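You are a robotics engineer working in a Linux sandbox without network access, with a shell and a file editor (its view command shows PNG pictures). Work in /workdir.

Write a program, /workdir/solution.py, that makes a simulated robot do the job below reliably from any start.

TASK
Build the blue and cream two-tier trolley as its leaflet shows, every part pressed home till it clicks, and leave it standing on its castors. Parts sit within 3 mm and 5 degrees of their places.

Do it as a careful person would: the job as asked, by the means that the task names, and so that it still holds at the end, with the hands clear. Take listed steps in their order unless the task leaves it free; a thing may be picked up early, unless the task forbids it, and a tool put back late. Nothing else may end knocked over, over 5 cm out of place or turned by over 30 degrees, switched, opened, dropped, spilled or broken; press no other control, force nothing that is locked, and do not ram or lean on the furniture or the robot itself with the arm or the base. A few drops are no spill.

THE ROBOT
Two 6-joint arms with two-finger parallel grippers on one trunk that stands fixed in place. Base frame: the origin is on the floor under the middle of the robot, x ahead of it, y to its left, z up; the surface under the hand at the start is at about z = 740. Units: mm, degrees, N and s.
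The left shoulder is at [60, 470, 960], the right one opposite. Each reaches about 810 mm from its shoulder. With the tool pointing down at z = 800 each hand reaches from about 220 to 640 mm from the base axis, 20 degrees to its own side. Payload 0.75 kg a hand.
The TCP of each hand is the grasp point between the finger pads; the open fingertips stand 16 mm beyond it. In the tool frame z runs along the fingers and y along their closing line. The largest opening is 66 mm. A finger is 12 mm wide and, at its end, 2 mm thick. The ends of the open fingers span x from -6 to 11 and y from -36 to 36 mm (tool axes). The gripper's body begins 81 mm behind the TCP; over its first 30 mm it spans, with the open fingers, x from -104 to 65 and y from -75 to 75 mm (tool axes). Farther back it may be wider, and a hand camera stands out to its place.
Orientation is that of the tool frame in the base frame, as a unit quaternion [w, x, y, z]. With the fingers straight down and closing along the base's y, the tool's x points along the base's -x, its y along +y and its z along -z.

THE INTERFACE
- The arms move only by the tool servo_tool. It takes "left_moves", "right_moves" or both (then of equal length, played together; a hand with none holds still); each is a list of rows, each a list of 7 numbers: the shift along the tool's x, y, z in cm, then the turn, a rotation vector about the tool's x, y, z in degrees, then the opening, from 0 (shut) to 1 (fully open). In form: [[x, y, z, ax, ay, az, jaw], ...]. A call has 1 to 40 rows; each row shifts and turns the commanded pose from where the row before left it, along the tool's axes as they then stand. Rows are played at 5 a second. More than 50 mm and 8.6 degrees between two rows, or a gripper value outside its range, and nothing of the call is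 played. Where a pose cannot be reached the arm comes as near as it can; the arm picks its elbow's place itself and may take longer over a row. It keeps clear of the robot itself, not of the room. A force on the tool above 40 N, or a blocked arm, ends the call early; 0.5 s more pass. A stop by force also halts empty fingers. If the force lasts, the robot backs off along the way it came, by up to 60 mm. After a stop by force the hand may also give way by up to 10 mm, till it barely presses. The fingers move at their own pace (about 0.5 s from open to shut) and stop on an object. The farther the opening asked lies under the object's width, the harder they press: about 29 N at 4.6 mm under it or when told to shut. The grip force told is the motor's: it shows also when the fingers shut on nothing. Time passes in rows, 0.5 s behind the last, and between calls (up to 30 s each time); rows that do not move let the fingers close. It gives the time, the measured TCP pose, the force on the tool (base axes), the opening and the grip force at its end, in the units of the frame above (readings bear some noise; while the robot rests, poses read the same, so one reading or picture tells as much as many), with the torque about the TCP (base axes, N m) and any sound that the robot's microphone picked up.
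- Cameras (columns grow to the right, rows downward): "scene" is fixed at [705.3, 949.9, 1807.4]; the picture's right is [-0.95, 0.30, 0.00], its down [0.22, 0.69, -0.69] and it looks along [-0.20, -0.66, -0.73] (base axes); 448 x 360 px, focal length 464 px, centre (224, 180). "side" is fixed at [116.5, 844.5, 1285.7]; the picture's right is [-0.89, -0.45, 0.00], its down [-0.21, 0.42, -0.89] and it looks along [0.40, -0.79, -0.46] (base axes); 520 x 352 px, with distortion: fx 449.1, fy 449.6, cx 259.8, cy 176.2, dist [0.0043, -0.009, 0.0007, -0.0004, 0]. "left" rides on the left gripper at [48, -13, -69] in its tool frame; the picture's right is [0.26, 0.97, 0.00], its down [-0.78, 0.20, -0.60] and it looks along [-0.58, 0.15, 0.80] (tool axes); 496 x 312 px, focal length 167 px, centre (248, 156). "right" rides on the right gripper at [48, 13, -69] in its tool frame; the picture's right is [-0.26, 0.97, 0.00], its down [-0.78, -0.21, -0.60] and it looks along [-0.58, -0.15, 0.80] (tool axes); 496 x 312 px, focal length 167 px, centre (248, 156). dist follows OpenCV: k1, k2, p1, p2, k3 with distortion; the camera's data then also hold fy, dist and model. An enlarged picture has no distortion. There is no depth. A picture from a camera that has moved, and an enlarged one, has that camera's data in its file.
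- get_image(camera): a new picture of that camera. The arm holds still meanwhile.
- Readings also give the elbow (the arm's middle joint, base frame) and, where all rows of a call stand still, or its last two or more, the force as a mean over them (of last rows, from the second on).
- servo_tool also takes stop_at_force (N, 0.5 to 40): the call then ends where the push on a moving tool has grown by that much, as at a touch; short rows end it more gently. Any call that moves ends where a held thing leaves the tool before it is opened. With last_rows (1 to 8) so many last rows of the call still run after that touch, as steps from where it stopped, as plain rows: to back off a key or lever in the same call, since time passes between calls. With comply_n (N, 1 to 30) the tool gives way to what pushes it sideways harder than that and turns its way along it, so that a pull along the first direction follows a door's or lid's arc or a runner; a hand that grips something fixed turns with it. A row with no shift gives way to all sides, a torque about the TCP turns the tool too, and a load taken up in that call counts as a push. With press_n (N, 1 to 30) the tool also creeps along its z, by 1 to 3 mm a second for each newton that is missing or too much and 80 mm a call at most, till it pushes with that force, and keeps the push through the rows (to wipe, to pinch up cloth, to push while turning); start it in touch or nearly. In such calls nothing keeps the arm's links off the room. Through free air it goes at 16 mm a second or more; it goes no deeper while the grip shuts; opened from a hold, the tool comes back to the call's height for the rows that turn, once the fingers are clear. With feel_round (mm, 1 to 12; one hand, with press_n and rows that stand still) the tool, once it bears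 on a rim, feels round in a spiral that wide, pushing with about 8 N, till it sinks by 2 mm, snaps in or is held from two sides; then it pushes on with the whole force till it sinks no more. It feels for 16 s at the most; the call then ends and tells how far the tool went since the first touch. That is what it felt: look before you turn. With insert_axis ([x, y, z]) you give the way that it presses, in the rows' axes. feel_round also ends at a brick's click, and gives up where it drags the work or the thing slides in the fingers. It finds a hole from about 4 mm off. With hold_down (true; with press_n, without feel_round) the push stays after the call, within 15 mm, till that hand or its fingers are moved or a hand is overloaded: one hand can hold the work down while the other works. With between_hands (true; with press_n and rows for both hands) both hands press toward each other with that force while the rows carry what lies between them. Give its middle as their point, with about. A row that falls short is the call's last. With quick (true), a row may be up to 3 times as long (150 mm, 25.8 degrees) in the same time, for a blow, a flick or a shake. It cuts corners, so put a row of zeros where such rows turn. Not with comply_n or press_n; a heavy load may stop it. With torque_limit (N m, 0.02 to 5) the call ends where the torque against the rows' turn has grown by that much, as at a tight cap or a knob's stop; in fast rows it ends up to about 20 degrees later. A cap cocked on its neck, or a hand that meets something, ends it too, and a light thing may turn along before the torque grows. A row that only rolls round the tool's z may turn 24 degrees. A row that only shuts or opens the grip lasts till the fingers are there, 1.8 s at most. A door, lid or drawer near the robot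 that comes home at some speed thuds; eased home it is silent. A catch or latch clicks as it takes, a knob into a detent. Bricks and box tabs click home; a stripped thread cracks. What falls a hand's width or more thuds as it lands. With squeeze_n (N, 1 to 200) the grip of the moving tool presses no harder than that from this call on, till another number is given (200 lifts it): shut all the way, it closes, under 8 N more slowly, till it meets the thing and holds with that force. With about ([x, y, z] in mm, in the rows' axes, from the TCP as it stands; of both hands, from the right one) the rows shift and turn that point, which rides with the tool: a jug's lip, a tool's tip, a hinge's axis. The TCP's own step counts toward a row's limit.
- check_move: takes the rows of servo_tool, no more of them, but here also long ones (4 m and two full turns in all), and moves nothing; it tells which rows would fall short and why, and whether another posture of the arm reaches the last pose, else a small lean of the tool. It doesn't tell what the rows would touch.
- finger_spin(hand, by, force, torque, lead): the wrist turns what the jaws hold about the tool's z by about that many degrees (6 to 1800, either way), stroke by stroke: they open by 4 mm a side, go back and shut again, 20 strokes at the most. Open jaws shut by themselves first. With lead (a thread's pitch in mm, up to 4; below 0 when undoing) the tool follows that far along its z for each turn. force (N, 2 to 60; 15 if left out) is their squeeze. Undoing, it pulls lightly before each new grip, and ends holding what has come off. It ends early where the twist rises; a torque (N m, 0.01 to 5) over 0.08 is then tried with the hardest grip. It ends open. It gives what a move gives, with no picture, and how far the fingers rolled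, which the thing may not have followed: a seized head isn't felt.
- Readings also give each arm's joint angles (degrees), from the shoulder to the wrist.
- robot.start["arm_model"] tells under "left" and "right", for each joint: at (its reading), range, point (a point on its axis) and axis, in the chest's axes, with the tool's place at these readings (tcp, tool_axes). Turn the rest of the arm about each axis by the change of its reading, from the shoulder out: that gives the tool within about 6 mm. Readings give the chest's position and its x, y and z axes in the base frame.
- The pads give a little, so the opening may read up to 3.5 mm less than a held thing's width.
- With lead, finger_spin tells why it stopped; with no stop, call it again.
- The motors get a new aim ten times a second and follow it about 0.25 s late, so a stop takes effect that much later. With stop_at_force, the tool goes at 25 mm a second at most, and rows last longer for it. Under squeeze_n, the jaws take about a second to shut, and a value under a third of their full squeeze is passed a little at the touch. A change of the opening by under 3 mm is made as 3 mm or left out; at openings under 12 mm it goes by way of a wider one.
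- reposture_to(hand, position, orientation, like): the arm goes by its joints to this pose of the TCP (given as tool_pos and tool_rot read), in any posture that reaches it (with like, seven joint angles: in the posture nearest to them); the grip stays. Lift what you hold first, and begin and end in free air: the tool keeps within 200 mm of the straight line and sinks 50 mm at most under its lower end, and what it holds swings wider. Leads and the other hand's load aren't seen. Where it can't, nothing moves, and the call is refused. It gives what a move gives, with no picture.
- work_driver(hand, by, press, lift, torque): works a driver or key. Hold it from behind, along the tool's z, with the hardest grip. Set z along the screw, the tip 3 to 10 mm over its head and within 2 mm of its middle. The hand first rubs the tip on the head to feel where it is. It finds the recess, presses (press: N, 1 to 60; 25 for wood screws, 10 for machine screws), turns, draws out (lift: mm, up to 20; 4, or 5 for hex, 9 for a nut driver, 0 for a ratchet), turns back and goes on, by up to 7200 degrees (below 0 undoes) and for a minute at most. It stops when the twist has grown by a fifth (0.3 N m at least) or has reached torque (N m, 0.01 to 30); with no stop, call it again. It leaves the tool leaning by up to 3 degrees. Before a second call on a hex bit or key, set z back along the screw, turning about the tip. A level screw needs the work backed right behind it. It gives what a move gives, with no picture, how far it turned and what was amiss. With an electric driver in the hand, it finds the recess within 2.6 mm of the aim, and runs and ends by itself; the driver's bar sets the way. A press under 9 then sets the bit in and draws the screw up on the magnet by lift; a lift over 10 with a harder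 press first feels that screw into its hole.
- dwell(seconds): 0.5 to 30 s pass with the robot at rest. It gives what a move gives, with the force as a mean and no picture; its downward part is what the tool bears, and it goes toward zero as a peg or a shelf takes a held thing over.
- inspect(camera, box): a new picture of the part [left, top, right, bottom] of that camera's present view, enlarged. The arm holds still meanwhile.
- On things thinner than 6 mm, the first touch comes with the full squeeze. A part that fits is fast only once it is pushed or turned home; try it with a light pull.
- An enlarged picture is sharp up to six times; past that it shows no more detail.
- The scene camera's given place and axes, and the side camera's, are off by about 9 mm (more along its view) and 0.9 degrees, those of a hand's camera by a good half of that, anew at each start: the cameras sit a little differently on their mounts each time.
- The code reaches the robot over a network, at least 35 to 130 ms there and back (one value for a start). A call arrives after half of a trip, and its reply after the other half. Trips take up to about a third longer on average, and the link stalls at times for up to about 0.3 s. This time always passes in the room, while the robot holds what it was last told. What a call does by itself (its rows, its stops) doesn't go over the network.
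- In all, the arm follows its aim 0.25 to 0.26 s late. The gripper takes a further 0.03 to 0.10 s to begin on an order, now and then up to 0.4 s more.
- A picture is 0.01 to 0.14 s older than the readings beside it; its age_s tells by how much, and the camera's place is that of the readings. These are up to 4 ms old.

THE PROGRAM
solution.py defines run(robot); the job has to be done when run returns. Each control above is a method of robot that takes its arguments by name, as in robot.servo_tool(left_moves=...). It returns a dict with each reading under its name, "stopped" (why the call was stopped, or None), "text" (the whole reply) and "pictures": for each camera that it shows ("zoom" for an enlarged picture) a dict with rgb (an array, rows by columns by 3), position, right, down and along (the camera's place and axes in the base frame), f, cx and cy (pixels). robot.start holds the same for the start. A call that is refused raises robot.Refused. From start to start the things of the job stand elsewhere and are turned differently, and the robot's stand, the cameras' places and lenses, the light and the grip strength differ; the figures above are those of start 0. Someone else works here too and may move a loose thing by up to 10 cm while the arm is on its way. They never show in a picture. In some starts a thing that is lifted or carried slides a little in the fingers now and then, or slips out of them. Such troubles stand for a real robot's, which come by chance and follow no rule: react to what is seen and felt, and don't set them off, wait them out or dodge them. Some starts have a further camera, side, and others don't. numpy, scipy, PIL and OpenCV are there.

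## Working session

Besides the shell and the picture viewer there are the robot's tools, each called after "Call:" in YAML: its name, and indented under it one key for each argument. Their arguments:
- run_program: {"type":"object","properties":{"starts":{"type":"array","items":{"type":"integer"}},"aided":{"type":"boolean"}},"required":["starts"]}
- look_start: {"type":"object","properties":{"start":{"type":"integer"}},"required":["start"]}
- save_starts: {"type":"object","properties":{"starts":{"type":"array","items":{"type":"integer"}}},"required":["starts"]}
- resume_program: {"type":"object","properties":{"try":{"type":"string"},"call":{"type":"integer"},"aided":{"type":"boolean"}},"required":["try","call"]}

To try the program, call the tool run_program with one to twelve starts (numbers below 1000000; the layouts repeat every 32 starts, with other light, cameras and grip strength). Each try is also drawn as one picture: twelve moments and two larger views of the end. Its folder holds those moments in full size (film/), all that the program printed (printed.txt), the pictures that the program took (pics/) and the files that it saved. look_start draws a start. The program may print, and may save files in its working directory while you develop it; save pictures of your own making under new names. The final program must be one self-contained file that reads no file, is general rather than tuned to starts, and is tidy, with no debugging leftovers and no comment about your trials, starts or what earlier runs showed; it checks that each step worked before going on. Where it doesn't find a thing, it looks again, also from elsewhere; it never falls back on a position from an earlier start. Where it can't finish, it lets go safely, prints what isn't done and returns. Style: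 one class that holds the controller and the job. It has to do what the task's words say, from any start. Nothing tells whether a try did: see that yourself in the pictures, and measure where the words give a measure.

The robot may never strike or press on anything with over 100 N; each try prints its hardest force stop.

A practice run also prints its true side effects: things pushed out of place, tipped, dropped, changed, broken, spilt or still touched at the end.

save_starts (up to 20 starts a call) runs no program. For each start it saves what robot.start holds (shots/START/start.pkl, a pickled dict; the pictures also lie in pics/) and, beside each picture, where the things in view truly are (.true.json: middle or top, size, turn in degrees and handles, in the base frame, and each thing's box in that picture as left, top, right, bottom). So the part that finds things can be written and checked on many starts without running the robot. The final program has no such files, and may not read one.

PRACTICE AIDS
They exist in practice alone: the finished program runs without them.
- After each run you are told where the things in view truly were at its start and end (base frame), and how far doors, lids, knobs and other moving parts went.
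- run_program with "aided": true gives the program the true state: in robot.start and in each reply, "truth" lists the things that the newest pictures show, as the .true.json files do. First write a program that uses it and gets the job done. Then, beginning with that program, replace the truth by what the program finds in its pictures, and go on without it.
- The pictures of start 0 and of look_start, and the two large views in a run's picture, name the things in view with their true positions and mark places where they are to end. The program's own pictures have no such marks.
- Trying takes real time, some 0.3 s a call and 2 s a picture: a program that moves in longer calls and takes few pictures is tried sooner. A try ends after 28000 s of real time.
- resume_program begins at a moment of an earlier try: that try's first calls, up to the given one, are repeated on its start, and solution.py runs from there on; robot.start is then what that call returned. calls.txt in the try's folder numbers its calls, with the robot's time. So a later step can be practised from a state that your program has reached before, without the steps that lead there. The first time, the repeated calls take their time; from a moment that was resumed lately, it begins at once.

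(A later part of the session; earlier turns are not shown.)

Call:
run_program:
  starts: [175,176,177,178,179,180,181,182]

```text
start 175: the program ran to its end; ended at 1921 s after 1373 calls; force stops 0; side effects: none; picture: runs/073_start175/film.png
truly, at the start (base frame, mm): blue trolley tray middle [500.0, 10.0, 757.0], turned -90.0 degrees; blue castor middle [334.0, 109.0, 749.0], turned -169.0 degrees; blue castor middle [409.0, 203.0, 752.0], turned 125.0 degrees; blue castor middle [325.0, 465.0, 749.0], turned 161.0 degrees; blue castor middle [439.0, 283.0, 749.0], turned -132.0 degrees; cream tube middle [534.0, 399.0, 762.0], turned -67.0 degrees; cream tube middle [551.0, 357.0, 762.0], turned -67.0 degrees; cream tube middle [568.0, 316.0, 762.0], turned -67.0 degrees; cream tube middle [586.0, 274.0, 762.0], turned -67.0 degrees; cream trolley tray middle [465.0, -398.0, 757.0], turned 80.0 degrees; blue end cap middle [285.0, 306.0, 749.0], turned 145.0 degrees; blue end cap middle [510.0, -198.0, 749.0], turned -94.0 degrees; blue end cap middle [332.0, 165.0, 749.0], turned 56.0 degrees; blue end cap middle [265.0, -99.0, 749.0], turned 49.0 degrees; cap strip middle [320.0, -30.0, 747.0], turned -90.0 degrees; first blue castor wheel middle [362.0, 114.0, 756.0], turned to -3.5 degrees (shut 0.0, open 360.0)
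truly, at the end (base frame, mm): blue trolley tray middle [447.0, -1.0, 792.0], turned -93.0 degrees; blue castor middle [534.0, 135.0, 781.0], turned -140.0 degrees; blue castor middle [375.0, 143.0, 781.0], turned -24.0 degrees; cream tube middle [375.0, 143.0, 883.0], turned -179.0 degrees; cream tube middle [534.0, 135.0, 883.0], turned 23.0 degrees; cream tube middle [361.0, -137.0, 883.0], turned 162.0 degrees; cream tube middle [519.0, -145.0, 883.0], turned -178.0 degrees; cream trolley tray middle [447.0, -1.0, 974.0], turned -93.0 degrees; blue end cap middle [534.0, 135.0, 993.0], turned 78.0 degrees; blue end cap middle [519.0, -145.0, 993.0], turned -153.0 degrees; blue end cap middle [375.0, 143.0, 993.0], turned 85.0 degrees; blue end cap middle [361.0, -137.0, 993.0], turned 100.0 degrees; castor block middle [345.0, 320.0, 751.0], turned -90.0 degrees; tube rest middle [559.0, 336.0, 751.0], turned -68.0 degrees; second blue castor swivel middle [367.0, -137.0, 760.0], turned to -70.9 degrees (shut 0.0, open 360.0); fourth blue castor swivel middle [381.0, 141.0, 760.0], turned to 175.3 degrees (shut 0.0, open 360.0)
truly, parts that move: first blue castor wheel turns from 0 (shut) to 360 (open) degrees: -3.5 at the start, -133 to -3.5 on the way, -130.5 at the end; first blue castor swivel turns from 0 (shut) to 360 (open) degrees: 0 at the start, 0 to 59 on the way, 47.9 at the end; second blue castor wheel turns from 0 (shut) to 360 (open) degrees: 10.5 at the start, -196.3 to 24.6 on the way, -196.1 at the end; second blue castor swivel turns from 0 (shut) to 360 (open) degrees: -1.2 at the start, -87.3 to -1.2 on the way, -70.9 at the end; fourth blue castor swivel turns from 0 (shut) to 360 (open) degrees: 0.3 at the start, 0.3 to 175.3 on the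 way, 175.3 at the end; fourth blue castor wheel turns from 0 (shut) to 360 (open) degrees: -2.8 at the start, -187.7 to -2.8 on the way, -176.7 at the end; third blue castor wheel turns from 0 (shut) to 360 (open) degrees: -8.9 at the start, -105.4 to -8.9 on the way, -104.4 at the end; third blue castor swivel turns from 0 (shut) to 360 (open) degrees: 1.2 at the start, -13 to 11.8 on the way, -7.1 at the end
Trouble: the load slipped out of the right hand.
The trolley is built.

start 176: the program ran to its end; ended at 1742 s after 1288 calls; force stops 0; side effects: none; picture: runs/073_start176/film.png
truly, at the start (base frame, mm): blue trolley tray middle [500.0, 60.0, 757.0], turned -90.0 degrees; blue castor middle [320.0, 159.0, 749.0], turned -39.0 degrees; blue castor middle [508.0, 252.0, 752.0], turned 138.0 degrees; blue castor middle [622.0, 275.0, 749.0], turned -70.0 degrees; blue castor middle [424.0, 243.0, 749.0], turned 46.0 degrees; cream tube middle [513.0, 482.0, 762.0], turned -80.0 degrees; cream tube middle [520.0, 438.0, 762.0], turned -80.0 degrees; cream tube middle [528.0, 393.0, 762.0], turned -80.0 degrees; cream tube middle [536.0, 349.0, 762.0], turned -80.0 degrees; cream trolley tray middle [419.0, -331.0, 757.0], turned 2.0 degrees; blue end cap middle [380.0, 138.0, 749.0], turned 90.0 degrees; blue end cap middle [277.0, 287.0, 749.0], turned 177.0 degrees; blue end cap middle [552.0, -119.0, 749.0], turned 77.0 degrees; blue end cap middle [338.0, 199.0, 749.0], turned 84.0 degrees; cap strip middle [320.0, 20.0, 747.0], turned -90.0 degrees; first blue castor wheel middle [298.0, 177.0, 756.0], turned to -3.5 degrees (shut 0.0, open 360.0)
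truly, at the end (base frame, mm): blue trolley tray middle [443.0, -2.0, 792.0], turned -89.0 degrees; blue castor middle [520.0, 140.0, 781.0], turned -178.0 degrees; blue castor middle [366.0, -143.0, 781.0], turned 167.0 degrees; cream tube middle [361.0, 137.0, 883.0], turned -176.0 degrees; cream tube middle [520.0, 140.0, 883.0], turned -163.0 degrees; cream tube middle [366.0, -143.0, 883.0], turned -30.0 degrees; cream tube middle [525.0, -140.0, 883.0], turned -51.0 degrees; cream trolley tray middle [443.0, -2.0, 974.0], turned -89.0 degrees; blue end cap middle [525.0, -140.0, 993.0], turned -149.0 degrees; blue end cap middle [520.0, 140.0, 993.0], turned 118.0 degrees; blue end cap middle [366.0, -144.0, 993.0], turned -29.0 degrees; blue end cap middle [361.0, 136.0, 993.0], turned -96.0 degrees; castor block middle [345.0, 370.0, 751.0], turned -90.0 degrees; tube rest middle [524.0, 417.0, 751.0], turned -80.0 degrees; third blue castor swivel middle [372.0, -141.0, 760.0], turned to -36.0 degrees (shut 0.0, open 360.0); second blue castor swivel middle [364.0, 142.0, 760.0], turned to -103.2 degrees (shut 0.0, open 360.0)
truly, parts that move: first blue castor wheel turns from 0 (shut) to 360 (open) degrees: -3.5 at the start, -141.3 to -2.6 on the way, -129.7 at the end; first blue castor swivel turns from 0 (shut) to 360 (open) degrees: 0 at the start, -5.6 to 7.1 on the way, 5.7 at the end; fourth blue castor wheel turns from 0 (shut) to 360 (open) degrees: -2.8 at the start, -107 to -2.8 on the way, -107 at the end; fourth blue castor swivel turns from 0 (shut) to 360 (open) degrees: 0.3 at the start, -0.7 to 15.4 on the way, 4.6 at the end; second blue castor wheel turns from 0 (shut) to 360 (open) degrees: 11.2 at the start, -120.9 to 549.6 on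 the way, 544.9 at the end; second blue castor swivel turns from 0 (shut) to 360 (open) degrees: -1.1 at the start, -165.3 to -0.7 on the way, -103.2 at the end; third blue castor wheel turns from 0 (shut) to 360 (open) degrees: -1.9 at the start, -158.8 to 6.6 on the way, -152.8 at the end; third blue castor swivel turns from 0 (shut) to 360 (open) degrees: 0.3 at the start, -46 to 0.3 on the way, -36 at the end
The trolley is built.

start 177: the program ran to its end; ended at 2030 s after 1465 calls; force stops 0; side effects: none; picture: runs/073_start177/film.png
truly, at the start (base frame, mm): blue trolley tray middle [550.0, 60.0, 757.0], turned -90.0 degrees; blue castor middle [351.0, 521.0, 749.0], turned -162.0 degrees; blue castor middle [668.0, 475.0, 749.0], turned 40.0 degrees; blue castor middle [398.0, 218.0, 752.0], turned -122.0 degrees; blue castor middle [418.0, 517.0, 749.0], turned -121.0 degrees; cream tube middle [545.0, 435.0, 762.0], turned -84.0 degrees; cream tube middle [550.0, 391.0, 762.0], turned -83.0 degrees; cream tube middle [556.0, 346.0, 762.0], turned -83.0 degrees; cream tube middle [561.0, 301.0, 762.0], turned -83.0 degrees; cream trolley tray middle [642.0, -313.0, 757.0], turned 66.0 degrees; blue end cap middle [318.0, 271.0, 749.0], turned -116.0 degrees; blue end cap middle [428.0, 126.0, 749.0], turned -44.0 degrees; blue end cap middle [374.0, -148.0, 749.0], turned 157.0 degrees; blue end cap middle [394.0, 132.0, 749.0], turned -82.0 degrees; cap strip middle [370.0, 20.0, 747.0], turned -90.0 degrees; third blue castor swivel middle [383.0, 235.0, 752.0], turned to 3.8 degrees (shut 0.0, open 360.0)
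truly, at the end (base frame, mm): blue trolley tray middle [491.0, 17.0, 792.0], turned -91.0 degrees; blue castor middle [414.0, 158.0, 781.0], turned -30.0 degrees; cream tube middle [414.0, 158.0, 883.0], turned -164.0 degrees; cream tube middle [573.0, 155.0, 883.0], turned -159.0 degrees; cream tube middle [409.0, -122.0, 883.0], turned 59.0 degrees; cream tube middle [568.0, -125.0, 883.0], turned -162.0 degrees; cream trolley tray middle [491.0, 17.0, 974.0], turned 89.0 degrees; blue end cap middle [573.0, 155.0, 993.0], turned 104.0 degrees; blue end cap middle [409.0, -122.0, 993.0], turned -111.0 degrees; blue end cap middle [568.0, -125.0, 993.0], turned -108.0 degrees; blue end cap middle [414.0, 158.0, 993.0], turned -15.0 degrees; castor block middle [395.0, 370.0, 751.0], turned -90.0 degrees; tube rest middle [552.0, 369.0, 751.0], turned -83.0 degrees; first blue castor swivel middle [411.0, 152.0, 760.0], turned to -93.7 degrees (shut 0.0, open 360.0)
truly, parts that move: third blue castor swivel turns from 0 (shut) to 360 (open) degrees: 3.8 at the start, 3.5 to 90.2 on the way, 90.2 at the end; third blue castor wheel turns from 0 (shut) to 360 (open) degrees: 26.4 at the start, -64.7 to 27.7 on the way, -64.7 at the end; first blue castor wheel turns from 0 (shut) to 360 (open) degrees: -3.5 at the start, -115.2 to 442.5 on the way, 414.5 at the end; first blue castor swivel turns from 0 (shut) to 360 (open) degrees: 0 at the start, -93.7 to 16.4 on the way, -93.7 at the end; fourth blue castor wheel turns from 0 (shut) to 360 (open) degrees: -2.8 at the start, -115.2 to -2.8 on the way, -114.3 at the end; fourth blue castor swivel turns from 0 (shut) to 360 (open) degrees: 0.3 at the start, -9.2 to 7.7 on the way, -7.1 at the end; second blue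 castor wheel turns from 0 (shut) to 360 (open) degrees: 2.1 at the start, -152.7 to 8.2 on the way, -152.4 at the end; second blue castor swivel turns from 0 (shut) to 360 (open) degrees: 0 at the start, -6.6 to 14.4 on the way, -5.2 at the end
The trolley is built.

start 178: the program ran to its end; ended at 1693 s after 1248 calls; force stops 0; side effects: none; picture: runs/073_start178/film.png
truly, at the start (base frame, mm): blue trolley tray middle [500.0, 60.0, 757.0], turned -90.0 degrees; blue castor middle [627.0, 411.0, 749.0], turned -84.0 degrees; blue castor middle [337.0, 532.0, 749.0], turned -133.0 degrees; blue castor middle [457.0, 246.0, 749.0], turned -18.0 degrees; blue castor middle [467.0, 507.0, 749.0], turned 45.0 degrees; cream tube middle [496.0, 439.0, 762.0], turned -89.0 degrees; cream tube middle [497.0, 394.0, 762.0], turned -89.0 degrees; cream tube middle [498.0, 349.0, 762.0], turned -89.0 degrees; cream tube middle [499.0, 304.0, 762.0], turned -89.0 degrees; cream trolley tray middle [412.0, -321.0, 757.0], turned 78.0 degrees; blue end cap middle [374.0, 177.0, 749.0], turned -126.0 degrees; blue end cap middle [382.0, 107.0, 749.0], turned -176.0 degrees; blue end cap middle [309.0, 167.0, 749.0], turned -100.0 degrees; blue end cap middle [377.0, -45.0, 749.0], turned 179.0 degrees; third blue castor wheel middle [430.0, 254.0, 756.0], turned to -1.9 degrees (shut 0.0, open 360.0); third blue castor swivel middle [436.0, 252.0, 755.0], turned to 0.3 degrees (shut 0.0, open 360.0)
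truly, at the end (base frame, mm): blue trolley tray middle [455.0, 46.0, 792.0], turned -90.0 degrees; blue castor middle [374.0, -93.0, 781.0], turned 0.0 degrees; cream tube middle [376.0, 187.0, 883.0], turned -179.0 degrees; cream tube middle [535.0, 186.0, 883.0], turned -178.0 degrees; cream tube middle [374.0, -93.0, 883.0], turned 16.0 degrees; cream tube middle [533.0, -94.0, 883.0], turned -17.0 degrees; cream trolley tray middle [455.0, 46.0, 974.0], turned -90.0 degrees; blue end cap middle [376.0, 187.0, 993.0], turned 23.0 degrees; blue end cap middle [374.0, -93.0, 993.0], turned -51.0 degrees; blue end cap middle [535.0, 186.0, 993.0], turned 79.0 degrees; blue end cap middle [533.0, -94.0, 993.0], turned -99.0 degrees; castor block middle [345.0, 370.0, 751.0], turned -90.0 degrees; tube rest middle [497.0, 371.0, 751.0], turned -89.0 degrees; fourth blue castor swivel middle [370.0, 184.0, 760.0], turned to -41.7 degrees (shut 0.0, open 360.0); fourth blue castor wheel middle [368.0, 183.0, 753.0], turned to 542.8 degrees (shut 0.0, open 360.0)
truly, parts that move: third blue castor wheel turns from 0 (shut) to 360 (open) degrees: -1.9 at the start, -103.1 to 20.8 on the way, -50.4 at the end; third blue castor swivel turns from 0 (shut) to 360 (open) degrees: 0.3 at the start, -11.9 to 11.4 on the way, 11.4 at the end; fourth blue castor wheel turns from 0 (shut) to 360 (open) degrees: -2.8 at the start, -82.2 to 548.4 on the way, 542.8 at the end; second blue castor swivel turns from 0 (shut) to 360 (open) degrees: 0.3 at the start, -13.1 to 8.1 on the way, -11.4 at the end; fourth blue castor swivel turns from 0 (shut) to 360 (open) degrees: 0.3 at the start, -41.7 to 0.3 on the way, -41.7 at the end; second blue castor wheel turns from 0 (shut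) to 360 (open) degrees: -1.9 at the start, -74.2 to -0.9 on the way, -62.1 at the end; first blue castor wheel turns from 0 (shut) to 360 (open) degrees: -3.5 at the start, -3.5 to 533.3 on the way, 520.6 at the end; first blue castor swivel turns from 0 (shut) to 360 (open) degrees: 0 at the start, -10 to 41.3 on the way, 41.3 at the end
The trolley is built.

start 179: the program ran to its end; ended at 2061 s after 1442 calls; force stops 0; side effects: none; picture: runs/073_start179/film.png
truly, at the start (base frame, mm): blue trolley tray middle [550.0, -140.0, 757.0], turned -90.0 degrees; blue castor middle [395.0, -42.0, 749.0], turned -108.0 degrees; blue castor middle [520.0, 63.0, 749.0], turned -127.0 degrees; blue castor middle [331.0, -16.0, 749.0], turned -46.0 degrees; blue castor middle [349.0, 330.0, 749.0], turned -142.0 degrees; cream tube middle [549.0, 276.0, 762.0], turned -70.0 degrees; cream tube middle [564.0, 233.0, 762.0], turned -70.0 degrees; cream tube middle [580.0, 191.0, 762.0], turned -70.0 degrees; cream tube middle [595.0, 149.0, 762.0], turned -70.0 degrees; cream trolley tray middle [595.0, -519.0, 757.0], turned -164.0 degrees; blue end cap middle [424.0, -214.0, 749.0], turned -1.0 degrees; blue end cap middle [432.0, -123.0, 749.0], turned -47.0 degrees; blue end cap middle [377.0, -341.0, 749.0], turned -82.0 degrees; blue end cap middle [664.0, -98.0, 749.0], turned 8.0 degrees; third blue castor wheel middle [311.0, 4.0, 756.0], turned to -1.9 degrees (shut 0.0, open 360.0); third blue castor swivel middle [315.0, -1.0, 755.0], turned to 0.3 degrees (shut 0.0, open 360.0)
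truly, at the end (base frame, mm): blue trolley tray middle [482.0, -119.0, 792.0], turned -94.0 degrees; blue castor middle [412.0, 26.0, 781.0], turned 164.0 degrees; blue castor middle [393.0, -253.0, 781.0], turned 161.0 degrees; blue castor middle [571.0, 15.0, 781.0], turned 175.0 degrees; blue castor middle [552.0, -264.0, 781.0], turned 177.0 degrees; cream tube middle [412.0, 26.0, 883.0], turned -21.0 degrees; cream tube middle [571.0, 15.0, 883.0], turned 21.0 degrees; cream tube middle [393.0, -253.0, 883.0], turned 88.0 degrees; cream tube middle [552.0, -264.0, 883.0], turned 44.0 degrees; cream trolley tray middle [482.0, -119.0, 974.0], turned -94.0 degrees; blue end cap middle [552.0, -264.0, 993.0], turned -123.0 degrees; blue end cap middle [412.0, 26.0, 993.0], turned 100.0 degrees; blue end cap middle [394.0, -253.0, 993.0], turned -77.0 degrees; blue end cap middle [571.0, 15.0, 993.0], turned 94.0 degrees; second blue castor swivel middle [400.0, -254.0, 760.0], turned to -17.6 degrees (shut 0.0, open 360.0); second blue castor wheel middle [402.0, -254.0, 753.0], turned to -269.1 degrees (shut 0.0, open 360.0)
truly, parts that move: third blue castor wheel turns from 0 (shut) to 360 (open) degrees: -1.9 at the start, -109.4 to -1.6 on the way, -99.2 at the end; third blue castor swivel turns from 0 (shut) to 360 (open) degrees: 0.3 at the start, -2.3 to 10.8 on the way, 8 at the end; fourth blue castor wheel turns from 0 (shut) to 360 (open) degrees: -2.8 at the start, -90.7 to -2.4 on the way, -90.7 at the end; first blue castor wheel turns from 0 (shut) to 360 (open) degrees: -3.5 at the start, -277 to -3.5 on the way, -263.6 at the end; first blue castor swivel turns from 0 (shut) to 360 (open) degrees: 0 at the start, -22.8 to 4.1 on the way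, 4.1 at the end; second blue castor wheel turns from 0 (shut) to 360 (open) degrees: -1.9 at the start, -269.1 to 0.2 on the way, -269.1 at the end; second blue castor swivel turns from 0 (shut) to 360 (open) degrees: 0.3 at the start, -25.5 to 12.1 on the way, -17.6 at the end; fourth blue castor swivel turns from 0 (shut) to 360 (open) degrees: 0.3 at the start, -9.4 to 8.8 on the way, -4.9 at the end
Trouble: the cap slipped or met something.
The trolley is built.

start 180: the program ran to its end; ended at 2270 s after 1672 calls; force stops 0; side effects: none; picture: runs/073_start180/film.png
truly, at the start (base frame, mm): blue trolley tray middle [550.0, 60.0, 757.0], turned -90.0 degrees; blue castor middle [338.0, 424.0, 749.0], turned -101.0 degrees; blue castor middle [408.0, 34.0, 750.0], turned 10.0 degrees; blue castor middle [332.0, 355.0, 749.0], turned 20.0 degrees; cream tube middle [559.0, 446.0, 762.0], turned -103.0 degrees; cream tube middle [549.0, 403.0, 762.0], turned -103.0 degrees; cream tube middle [540.0, 359.0, 762.0], turned -103.0 degrees; cream tube middle [530.0, 315.0, 762.0], turned -103.0 degrees; cream trolley tray middle [562.0, -388.0, 757.0], turned -179.0 degrees; blue end cap middle [376.0, -249.0, 749.0], turned 39.0 degrees; blue end cap middle [379.0, 186.0, 749.0], turned 57.0 degrees; blue end cap middle [357.0, -118.0, 749.0], turned -169.0 degrees; blue end cap middle [332.0, 173.0, 749.0], turned 135.0 degrees; third blue castor wheel middle [387.0, 31.0, 770.0], turned to -2.1 degrees (shut 0.0, open 360.0); third blue castor swivel middle [392.0, 32.0, 766.0], turned to -1.2 degrees (shut 0.0, open 360.0); cap strip middle [370.0, 20.0, 747.0], turned -90.0 degrees
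truly, at the end (base frame, mm): blue trolley tray middle [497.0, 8.0, 792.0], turned -92.0 degrees; blue castor middle [414.0, -130.0, 781.0], turned 31.0 degrees; blue castor middle [580.0, 146.0, 781.0], turned 167.0 degrees; blue castor middle [573.0, -134.0, 781.0], turned 167.0 degrees; cream tube middle [421.0, 150.0, 883.0], turned -21.0 degrees; cream tube middle [580.0, 146.0, 883.0], turned 157.0 degrees; cream tube middle [414.0, -130.0, 883.0], turned -48.0 degrees; cream tube middle [573.0, -134.0, 883.0], turned -30.0 degrees; cream trolley tray middle [497.0, 8.0, 974.0], turned -92.0 degrees; blue end cap middle [414.0, -130.0, 993.0], turned -79.0 degrees; blue end cap middle [580.0, 146.0, 993.0], turned 138.0 degrees; blue end cap middle [573.0, -134.0, 993.0], turned -161.0 degrees; blue end cap middle [421.0, 150.0, 993.0], turned 26.0 degrees; castor block middle [395.0, 370.0, 751.0], turned -90.0 degrees; tube rest middle [544.0, 381.0, 751.0], turned -103.0 degrees; second blue castor swivel middle [425.0, 145.0, 760.0], turned to 176.8 degrees (shut 0.0, open 360.0)
truly, parts that move: third blue castor wheel turns from 0 (shut) to 360 (open) degrees: -2.1 at the start, -298.3 to 45.5 on the way, 28.1 at the end; third blue castor swivel turns from 0 (shut) to 360 (open) degrees: -1.2 at the start, -131.9 to -0.6 on the way, -6.4 at the end; second blue castor wheel turns from 0 (shut) to 360 (open) degrees: -3.6 at the start, -403.9 to 4.3 on the way, -403.9 at the end; second blue castor swivel turns from 0 (shut) to 360 (open) degrees: -0.3 at the start, -27.2 to 191.5 on the way, 176.8 at the end; fourth blue castor swivel turns from 0 (shut) to 360 (open) degrees: 0.3 at the start, -132.7 to 0.3 on the way, -106.9 at the end; first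 blue castor wheel turns from 0 (shut) to 360 (open) degrees: -3.5 at the start, -444.1 to -2.6 on the way, -134.3 at the end; fourth blue castor wheel turns from 0 (shut) to 360 (open) degrees: -4.3 at the start, -358.1 to 89.1 on the way, 65.7 at the end; first blue castor swivel turns from 0 (shut) to 360 (open) degrees: 0 at the start, -268.6 to 4 on the way, -229.7 at the end
Trouble: the left hand lost its load or met something.
Trouble: a tube can't be reached.
Trouble: the right hand lost its load or met something.
The trolley is built.

start 181: the program ran to its end; ended at 2333 s after 1750 calls; force stops 0; side effects: trolley tube0 is still touched; picture: runs/073_start181/film.png
truly, at the start (base frame, mm): blue trolley tray middle [550.0, -90.0, 757.0], turned -90.0 degrees; blue castor middle [446.0, 118.0, 749.0], turned -76.0 degrees; blue castor middle [459.0, 367.0, 749.0], turned -118.0 degrees; blue castor middle [427.0, -142.0, 749.0], turned 37.0 degrees; blue castor middle [381.0, 84.0, 749.0], turned 4.0 degrees; cream tube middle [548.0, 282.0, 762.0], turned -77.0 degrees; cream tube middle [558.0, 238.0, 762.0], turned -77.0 degrees; cream tube middle [569.0, 194.0, 762.0], turned -77.0 degrees; cream tube middle [579.0, 151.0, 762.0], turned -77.0 degrees; cream trolley tray middle [537.0, -522.0, 757.0], turned -146.0 degrees; blue end cap middle [321.0, 111.0, 749.0], turned -172.0 degrees; blue end cap middle [431.0, 14.0, 749.0], turned 111.0 degrees; blue end cap middle [410.0, -263.0, 749.0], turned 142.0 degrees; blue end cap middle [341.0, 44.0, 749.0], turned 25.0 degrees; fourth blue castor wheel middle [353.0, 82.0, 756.0], turned to -2.8 degrees (shut 0.0, open 360.0); fourth blue castor swivel middle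 [359.0, 82.0, 755.0], turned to 0.3 degrees (shut 0.0, open 360.0)
truly, at the end (base frame, mm): blue trolley tray middle [358.0, -67.0, 785.0], turned -59.0 degrees; blue castor middle [230.0, 7.0, 720.0], turned 21.0 degrees; blue castor middle [494.0, -140.0, 832.0], turned -129.0 degrees; blue castor middle [373.0, -227.0, 776.0], turned -145.0 degrees; cream tube middle [189.0, 5.0, 813.0], turned 163.0 degrees; cream tube middle [310.0, 92.0, 869.0], turned 61.0 degrees; cream tube middle [331.0, -230.0, 869.0], turned -175.0 degrees; cream tube middle [453.0, -143.0, 925.0], turned -122.0 degrees; cream trolley tray middle [284.0, -71.0, 952.0], turned -59.0 degrees; blue end cap middle [266.0, 89.0, 969.0], turned 104.0 degrees; blue end cap middle [432.0, -427.0, 749.0], turned -48.0 degrees; blue end cap middle [408.0, -146.0, 1026.0], turned -83.0 degrees; blue end cap middle [404.0, -320.0, 749.0], turned -130.0 degrees; fourth blue castor swivel middle [387.0, -227.0, 759.0], turned to 34.6 degrees (shut 0.0, open 360.0); fourth blue castor wheel middle [392.0, -227.0, 754.0], turned to -230.8 degrees (shut 0.0, open 360.0); castor block middle [395.0, 220.0, 751.0], turned -91.0 degrees
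truly, parts that move: fourth blue castor wheel turns from 0 (shut) to 360 (open) degrees: -2.8 at the start, -232.8 to -2.8 on the way, -230.8 at the end; fourth blue castor swivel turns from 0 (shut) to 360 (open) degrees: 0.3 at the start, -30.4 to 34.6 on the way, 34.6 at the end; third blue castor wheel turns from 0 (shut) to 360 (open) degrees: -5.3 at the start, -431.5 to -5.3 on the way, -431.4 at the end; third blue castor swivel turns from 0 (shut) to 360 (open) degrees: -0 at the start, -21.1 to 64.4 on the way, 30.8 at the end; first blue castor swivel turns from 0 (shut) to 360 (open) degrees: 0 at the start, -50.7 to 14.8 on the way, -50.7 at the end; first blue castor wheel turns from 0 (shut) to 360 (open) degrees: -3.5 at the start, -95.5 to 403.8 on the way, 403.8 at the end; second blue castor wheel turns from 0 (shut) to 360 (open) degrees: -1.9 at the start, -165.7 to -0.4 on the way, -165.7 at the end; second blue castor swivel turns from 0 (shut) to 360 (open) degrees: 0.3 at the start, -42.1 to 70.9 on the way, 70.9 at the end
Trouble: the cap isn't where it was in the fingers.
Trouble: a cap didn't click.
Trouble: the trolley is not to be seen standing.
Trouble: the trolley is not to be seen standing.
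Trouble: the trolley is not to be seen standing.
Trouble: the trolley is not to be seen standing.
Trouble: the trolley is not to be seen standing.
Trouble: the trolley is not to be seen standing.
Not done: cap 3, cap 4, the last check.

start 182: the program ran to its end; ended at 1922 s after 1444 calls; force stops 0; side effects: none; picture: runs/073_start182/film.png
truly, at the start (base frame, mm): blue trolley tray middle [500.0, -40.0, 757.0], turned -90.0 degrees; blue castor middle [463.0, 433.0, 749.0], turned 39.0 degrees; blue castor middle [317.0, 79.0, 749.0], turned -69.0 degrees; blue castor middle [294.0, 410.0, 749.0], turned 19.0 degrees; blue castor middle [385.0, -60.0, 752.0], turned -17.0 degrees; cream tube middle [574.0, 338.0, 762.0], turned -83.0 degrees; cream tube middle [579.0, 293.0, 762.0], turned -83.0 degrees; cream tube middle [584.0, 248.0, 762.0], turned -83.0 degrees; cream tube middle [589.0, 203.0, 762.0], turned -83.0 degrees; cream trolley tray middle [521.0, -429.0, 757.0], turned -8.0 degrees; blue end cap middle [391.0, -257.0, 749.0], turned 173.0 degrees; blue end cap middle [419.0, 145.0, 749.0], turned -43.0 degrees; blue end cap middle [447.0, -256.0, 749.0], turned 71.0 degrees; blue end cap middle [344.0, -263.0, 749.0], turned -164.0 degrees; fourth blue castor wheel middle [369.0, -84.0, 752.0], turned to 22.8 degrees (shut 0.0, open 360.0); fourth blue castor swivel middle [372.0, -79.0, 752.0], turned to 1.1 degrees (shut 0.0, open 360.0)
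truly, at the end (base frame, mm): blue trolley tray middle [444.0, -43.0, 792.0], turned -93.0 degrees; blue castor middle [372.0, 101.0, 781.0], turned -101.0 degrees; blue castor middle [517.0, -186.0, 781.0], turned 176.0 degrees; blue castor middle [530.0, 93.0, 781.0], turned -110.0 degrees; cream tube middle [530.0, 93.0, 883.0], turned 53.0 degrees; cream tube middle [372.0, 101.0, 883.0], turned 23.0 degrees; cream tube middle [358.0, -179.0, 883.0], turned 89.0 degrees; cream tube middle [517.0, -186.0, 883.0], turned -157.0 degrees; cream trolley tray middle [444.0, -43.0, 974.0], turned 87.0 degrees; blue end cap middle [517.0, -186.0, 993.0], turned -72.0 degrees; blue end cap middle [530.0, 93.0, 993.0], turned 80.0 degrees; blue end cap middle [371.0, 101.0, 993.0], turned 33.0 degrees; blue end cap middle [358.0, -179.0, 993.0], turned -29.0 degrees; castor block middle [345.0, 270.0, 751.0], turned -90.0 degrees; second blue castor swivel middle [353.0, -174.0, 760.0], turned to 39.1 degrees (shut 0.0, open 360.0); second blue castor wheel middle [352.0, -173.0, 753.0], turned to 603.8 degrees (shut 0.0, open 360.0)
truly, parts that move: fourth blue castor wheel turns from 0 (shut) to 360 (open) degrees: 22.8 at the start, -43.3 to 26.4 on the way, -4 at the end; fourth blue castor swivel turns from 0 (shut) to 360 (open) degrees: 1.1 at the start, 1.1 to 75.5 on the way, 75.5 at the end; second blue castor swivel turns from 0 (shut) to 360 (open) degrees: 0.3 at the start, -5.7 to 41 on the way, 39.1 at the end; second blue castor wheel turns from 0 (shut) to 360 (open) degrees: -1.9 at the start, -83.1 to 603.8 on the way, 603.8 at the end; third blue castor wheel turns from 0 (shut) to 360 (open) degrees: -1.9 at the start, -111.9 to -1.9 on the way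, -97 at the end; third blue castor swivel turns from 0 (shut) to 360 (open) degrees: 0.3 at the start, -25.1 to 8.6 on the way, -12.9 at the end; first blue castor wheel turns from 0 (shut) to 360 (open) degrees: -3.5 at the start, -132.2 to -2.8 on the way, -132.2 at the end; first blue castor swivel turns from 0 (shut) to 360 (open) degrees: 0 at the start, -69 to 105.3 on the way, 105.3 at the end
Trouble: the tube isn't where it was in the fingers.
The trolley is built.
```

View /workdir/runs/073_start181/film.png

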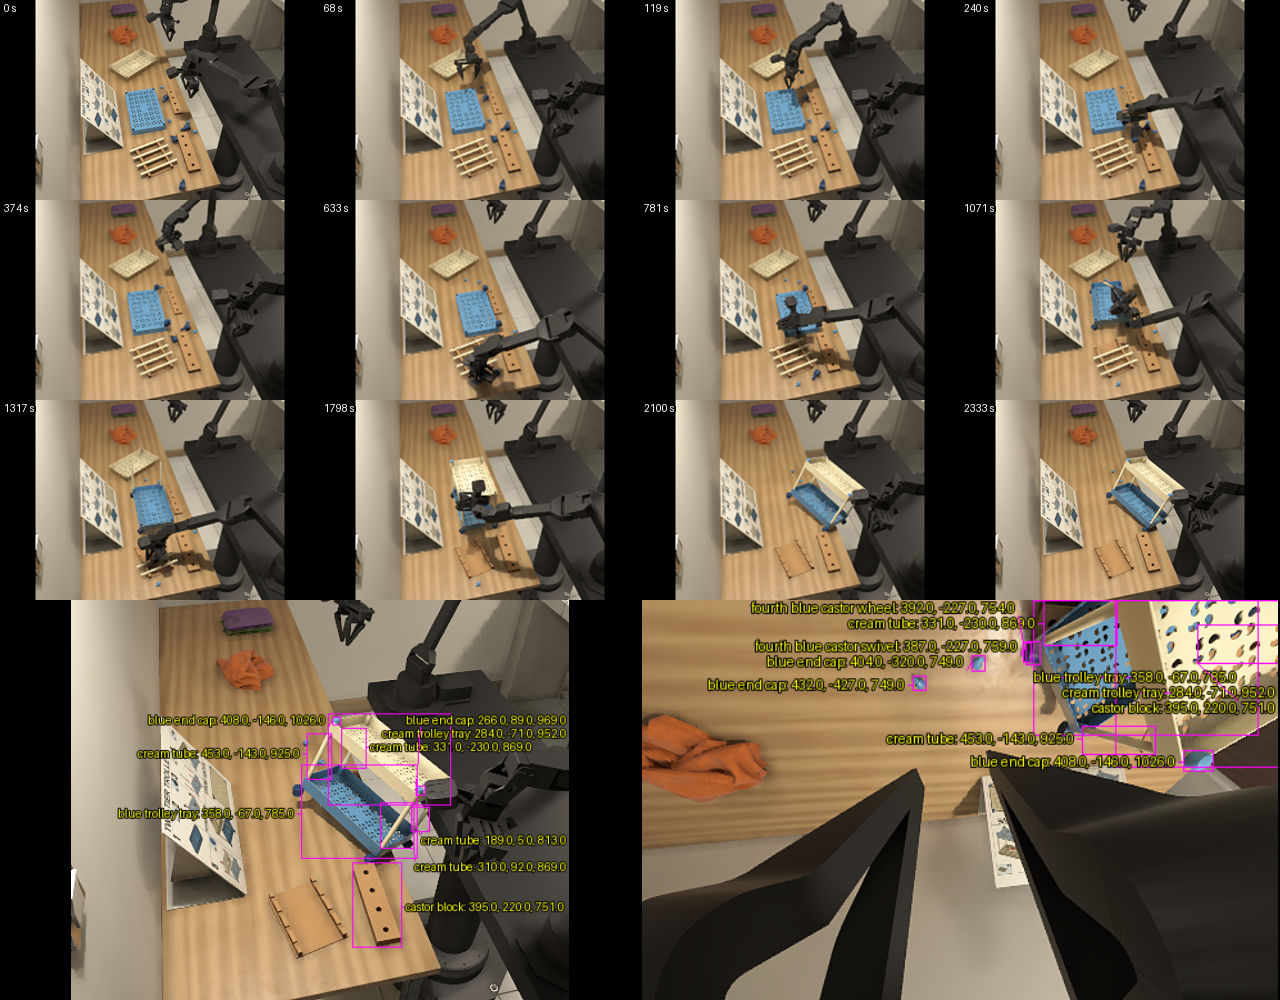

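```bash
cd /workdir; cat runs/073_start181/printed.txt; ls runs/073_start181/pics | wc -l; ls runs/073_start181/pics | tail -5; head -3 runs/073_start181/calls.txt | cut -c1-300; grep -n -i -E "heard|click|pop|thud" runs/073_start181/calls.txt | cut -c1-200 | tail -30; cat tmp/pp.py
```

```text
Trouble: the cap isn't where it was in the fingers.
Trouble: a cap didn't click.
Trouble: the trolley is not to be seen standing.
Trouble: the trolley is not to be seen standing.
Trouble: the trolley is not to be seen standing.
Trouble: the trolley is not to be seen standing.
Trouble: the trolley is not to be seen standing.
Trouble: the trolley is not to be seen standing.
Not done: cap 3, cap 4, the last check.
650
990_left.png
993_zoom.json
993_zoom.png
996_zoom.json
996_zoom.png
1 1.1 s reposture_to
2 2.2 s dwell
3 2.2 s get_image
import sys,glob,cv2,numpy as np
run=sys.argv[1]; ims=[]
for n in sys.argv[2].split(','):
    f=glob.glob('/workdir/runs/%s/pics/%03d_*.png'%(run,int(n)))[0]; im=cv2.imread(f); im=cv2.resize(im,(496,312))
    im=(255*(im/255.)**.7).astype(np.uint8); cv2.putText(im,f.split('/')[-1],(4,16),0,.55,(0,255,255),2); ims.append(im)
c=3
while len(ims)%c: ims.append(0*ims[0])
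cv2.imwrite('/workdir/tmp/o.png',np.vstack([np.hstack(ims[i:i+c]) for i in range(0,len(ims),c)]))
```

```bash
cd /workdir; awk '$2>1780 && $2<2130' runs/073_start181/calls.txt | awk '{printf "%s:%s:%s ", $1,int($2),substr($4,1,5)} END{print ""}' | fold -w 220; ls runs/073_start181/pics | grep png | sort -n | tail -75 | tr '\n' ' '; cat runs/073_start181/pics/996_zoom.json | cut -c1-600; ls runs/073_start181/film
```

```text
1305:1780:repos 1306:1782:repos 1307:1783:dwell 1308:1783:get_i 1309:1785:repos 1310:1786:dwell 1311:1786:inspe 1312:1788:repos 1313:1789:dwell 1314:1789:inspe 1315:1791:repos 1316:1793:servo 1317:1794:servo 1318:1795:se
rvo 1319:1796:servo 1320:1798:servo 1321:1799:servo 1322:1804:servo 1323:1804:repos 1324:1806:servo 1325:1806:repos 1326:1808:servo 1327:1810:servo 1328:1812:repos 1329:1814:repos 1330:1815:dwell 1331:1815:get_i 1332:181
7:repos 1333:1818:repos 1334:1819:dwell 1335:1819:inspe 1336:1821:repos 1337:1822:dwell 1338:1822:inspe 1339:1823:repos 1340:1824:dwell 1341:1824:inspe 1342:1827:repos 1343:1829:repos 1344:1830:dwell 1345:1830:inspe 1346
:1832:repos 1347:1833:dwell 1348:1833:inspe 1349:1834:repos 1350:1835:dwell 1351:1835:inspe 1352:1837:servo 1353:1839:repos 1354:1840:dwell 1355:1840:inspe 1356:1843:servo 1357:1844:servo 1358:1845:servo 1359:1846:servo 
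1360:1848:servo 1361:1849:servo 1362:1850:servo 1363:1852:servo 1364:1858:repos 1365:1859:repos 1366:1860:repos 1367:1861:repos 1368:1864:servo 1369:1865:servo 1370:1866:servo 1371:1868:servo 1372:1869:servo 1373:1871:se
rvo 1374:1872:servo 1375:1874:servo 1376:1876:repos 1377:1878:repos 1378:1880:repos 1379:1881:repos 1380:1882:dwell 1381:1882:inspe 1382:1884:repos 1383:1885:dwell 1384:1885:inspe 1385:1888:repos 1386:1889:dwell 1387:188
9:inspe 1388:1891:servo 1389:1892:repos 1390:1894:repos 1391:1895:dwell 1392:1895:inspe 1393:1899:servo 1394:1900:servo 1395:1901:servo 1396:1902:servo 1397:1903:servo 1398:1904:servo 1399:1905:servo 1400:1908:servo 1401
:1909:repos 1402:1911:repos 1403:1912:repos 1404:1914:repos 1405:1916:dwell 1406:1916:get_i 1407:1917:repos 1408:1918:dwell 1409:1918:inspe 1410:1920:repos 1411:1921:dwell 1412:1921:inspe 1413:1923:repos 1414:1925:servo 
1415:1926:servo 1416:1928:servo 1417:1929:servo 1418:1930:servo 1419:1931:servo 1420:1935:servo 1421:1936:repos 1422:1937:servo 1423:1938:servo 1424:1940:servo 1425:1940:repos 1426:1941:repos 1427:1944:servo 1428:1946:re
pos 1429:1948:repos 1430:1949:dwell 1431:1949:get_i 1432:1951:repos 1433:1952:dwell 1434:1952:inspe 1435:1954:repos 1436:1955:dwell 1437:1955:inspe 1438:1957:repos 1439:1959:servo 1440:1961:servo 1441:1962:servo 1442:196
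3:servo 1443:1964:servo 1444:1968:servo 1445:1969:repos 1446:1971:servo 1447:1972:servo 1448:1973:servo 1449:1974:repos 1450:1974:repos 1451:1977:servo 1452:1979:repos 1453:1981:repos 1454:1982:dwell 1455:1982:get_i 1456
:1984:repos 1457:1985:dwell 1458:1985:inspe 1459:1988:repos 1460:1989:dwell 1461:1989:inspe 1462:1991:repos 1463:1993:servo 1464:1994:servo 1465:1995:servo 1466:1997:servo 1467:1998:servo 1468:2002:servo 1469:2003:repos 
1470:2004:servo 1471:2005:servo 1472:2006:servo 1473:2007:repos 1474:2008:repos 1475:2011:servo 1476:2012:servo 1477:2014:servo 1478:2015:repos 1479:2017:repos 1480:2018:repos 1481:2021:servo 1482:2023:servo 1483:2024:se
rvo 1484:2026:servo 1485:2029:repos 1486:2031:repos 1487:2032:dwell 1488:2032:get_i 1489:2034:repos 1490:2035:dwell 1491:2035:get_i 1492:2038:repos 1493:2039:dwell 1494:2039:get_i 1495:2040:repos 1496:2041:dwell 1497:204
2:get_i 1498:2044:repos 1499:2045:dwell 1500:2045:get_i 1501:2047:repos 1502:2048:dwell 1503:2048:get_i 1504:2049:repos 1505:2052:repos 1506:2053:dwell 1507:2053:get_i 1508:2054:repos 1509:2056:dwell 1510:2056:get_i 1511
:2057:repos 1512:2059:repos 1513:2060:dwell 1514:2061:get_i 1515:2063:repos 1516:2065:repos 1517:2066:dwell 1518:2066:get_i 1519:2069:repos 1520:2070:dwell 1521:2070:get_i 1522:2074:repos 1523:2075:dwell 1524:2075:get_i 
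1525:2076:servo 1526:2077:servo 1527:2079:repos 1528:2082:repos 1529:2083:dwell 1530:2083:get_i 1531:2085:repos 1532:2086:dwell 1533:2086:get_i 1534:2089:repos 1535:2090:dwell 1536:2090:get_i 1537:2091:repos 1538:2092:dw
ell 1539:2092:get_i 1540:2095:repos 1541:2096:dwell 1542:2096:get_i 1543:2097:repos 1544:2098:dwell 1545:2098:get_i 1546:2100:repos 1547:2102:repos 1548:2103:dwell 1549:2103:get_i 1550:2105:repos 1551:2106:dwell 1552:210
6:get_i 1553:2107:repos 1554:2110:repos 1555:2111:dwell 1556:2111:get_i 1557:2114:repos 1558:2115:repos 1559:2116:dwell 1560:2117:get_i 1561:2119:repos 1562:2120:dwell 1563:2120:get_i 1564:2124:repos 1565:2125:dwell 1566
:2125:get_i 1567:2127:servo 1568:2128:servo 
1538_left.png 1541_zoom.png 1544_zoom.png 1572_right.png 1575_right.png 1578_right.png 1581_right.png 1584_right.png 1587_right.png 1591_left.png 1594_left.png 1598_left.png 1602_right.png 1605_right.png 1608_right.png 1614_right.png 1617_right.png 1620_right.png 1623_right.png 1626_right.png 1629_right.png 1634_left.png 1637_left.png 1641_left.png 1645_right.png 1648_right.png 1651_right.png 1657_right.png 1660_right.png 1663_right.png 1666_right.png 1669_right.png 1672_right.png 1676_left.png 1679_left.png 1683_left.png 1687_right.png 1690_right.png 1693_right.png 1699_right.png 1702_right.png 1705_right.png 1708_right.png 1711_right.png 1714_right.png 1718_left.png 1721_left.png 1727_left.png 1731_right.png 1734_right.png 1737_right.png 1743_right.png 1746_right.png 1749_right.png 1752_right.png 1755_right.png 1758_right.png 1762_left.png 1765_left.png 1769_left.png 1773_right.png 1776_right.png 1779_right.png 1785_right.png 1788_right.png 1791_right.png 1794_right.png 1797_right.png 1800_right.png 1804_left.png 1807_left.png 1811_left.png 1815_right.png 1818_right.png 1821_right.png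 {"position": [475.3, -47.0, 917.1], "right": [0.7156, -0.3318, 0.6147], "down": [-0.546, 0.2831, 0.7884], "along": [-0.4356, -0.8999, 0.0214], "f": 651.9, "cx": 226.5, "cy": 407.9, "age_s": 0.024}
00_0s.png
01_68s.png
02_119s.png
03_240s.png
04_374s.png
05_633s.png
06_781s.png
07_1071s.png
08_1317s.png
09_1798s.png
10_2100s.png
11_2333s.png
```

```bash
cd /workdir; ls runs/073_start181/pics | grep png | sort -n | awk -F_ '$1>1330 && $1<1580' | tr '\n' ' '; cat > tmp/pp2.py <<'E'
import sys,glob,cv2,numpy as np,os
run=sys.argv[1]; a,b=int(sys.argv[2]),int(sys.argv[3]); ims=[]
fs=sorted((f for f in glob.glob('/workdir/runs/%s/pics/*.png'%run) if a<=int(os.path.basename(f).split('_')[0])<=b),key=lambda f:int(os.path.basename(f).split('_')[0]))
for f in fs:
    im=cv2.imread(f); im=cv2.resize(im,(372,250))
    im=(255*(im/255.)**.7).astype(np.uint8); cv2.putText(im,f.split('/')[-1],(4,16),0,.55,(0,255,255),2); ims.append(im)
c=4
while len(ims)%c: ims.append(0*ims[0])
cv2.imwrite('/workdir/tmp/o.png',np.vstack([np.hstack(ims[i:i+c]) for i in range(0,len(ims),c)]))
E
python3 tmp/pp2.py 073_start181 1445 1580
```

```text
1331_right.png 1335_zoom.png 1338_zoom.png 1341_zoom.png 1344_zoom.png 1348_zoom.png 1351_zoom.png 1354_zoom.png 1357_zoom.png 1360_right.png 1364_zoom.png 1367_zoom.png 1370_zoom.png 1374_zoom.png 1389_right.png 1392_zoom.png 1395_zoom.png 1413_right.png 1417_zoom.png 1420_zoom.png 1423_zoom.png 1427_zoom.png 1430_zoom.png 1433_zoom.png 1437_zoom.png 1463_zoom.png 1466_zoom.png 1469_zoom.png 1475_zoom.png 1489_left.png 1492_zoom.png 1495_zoom.png 1514_left.png 1517_zoom.png 1520_zoom.png 1538_left.png 1541_zoom.png 1544_zoom.png 1572_right.png 1575_right.png 1578_right.png 
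```

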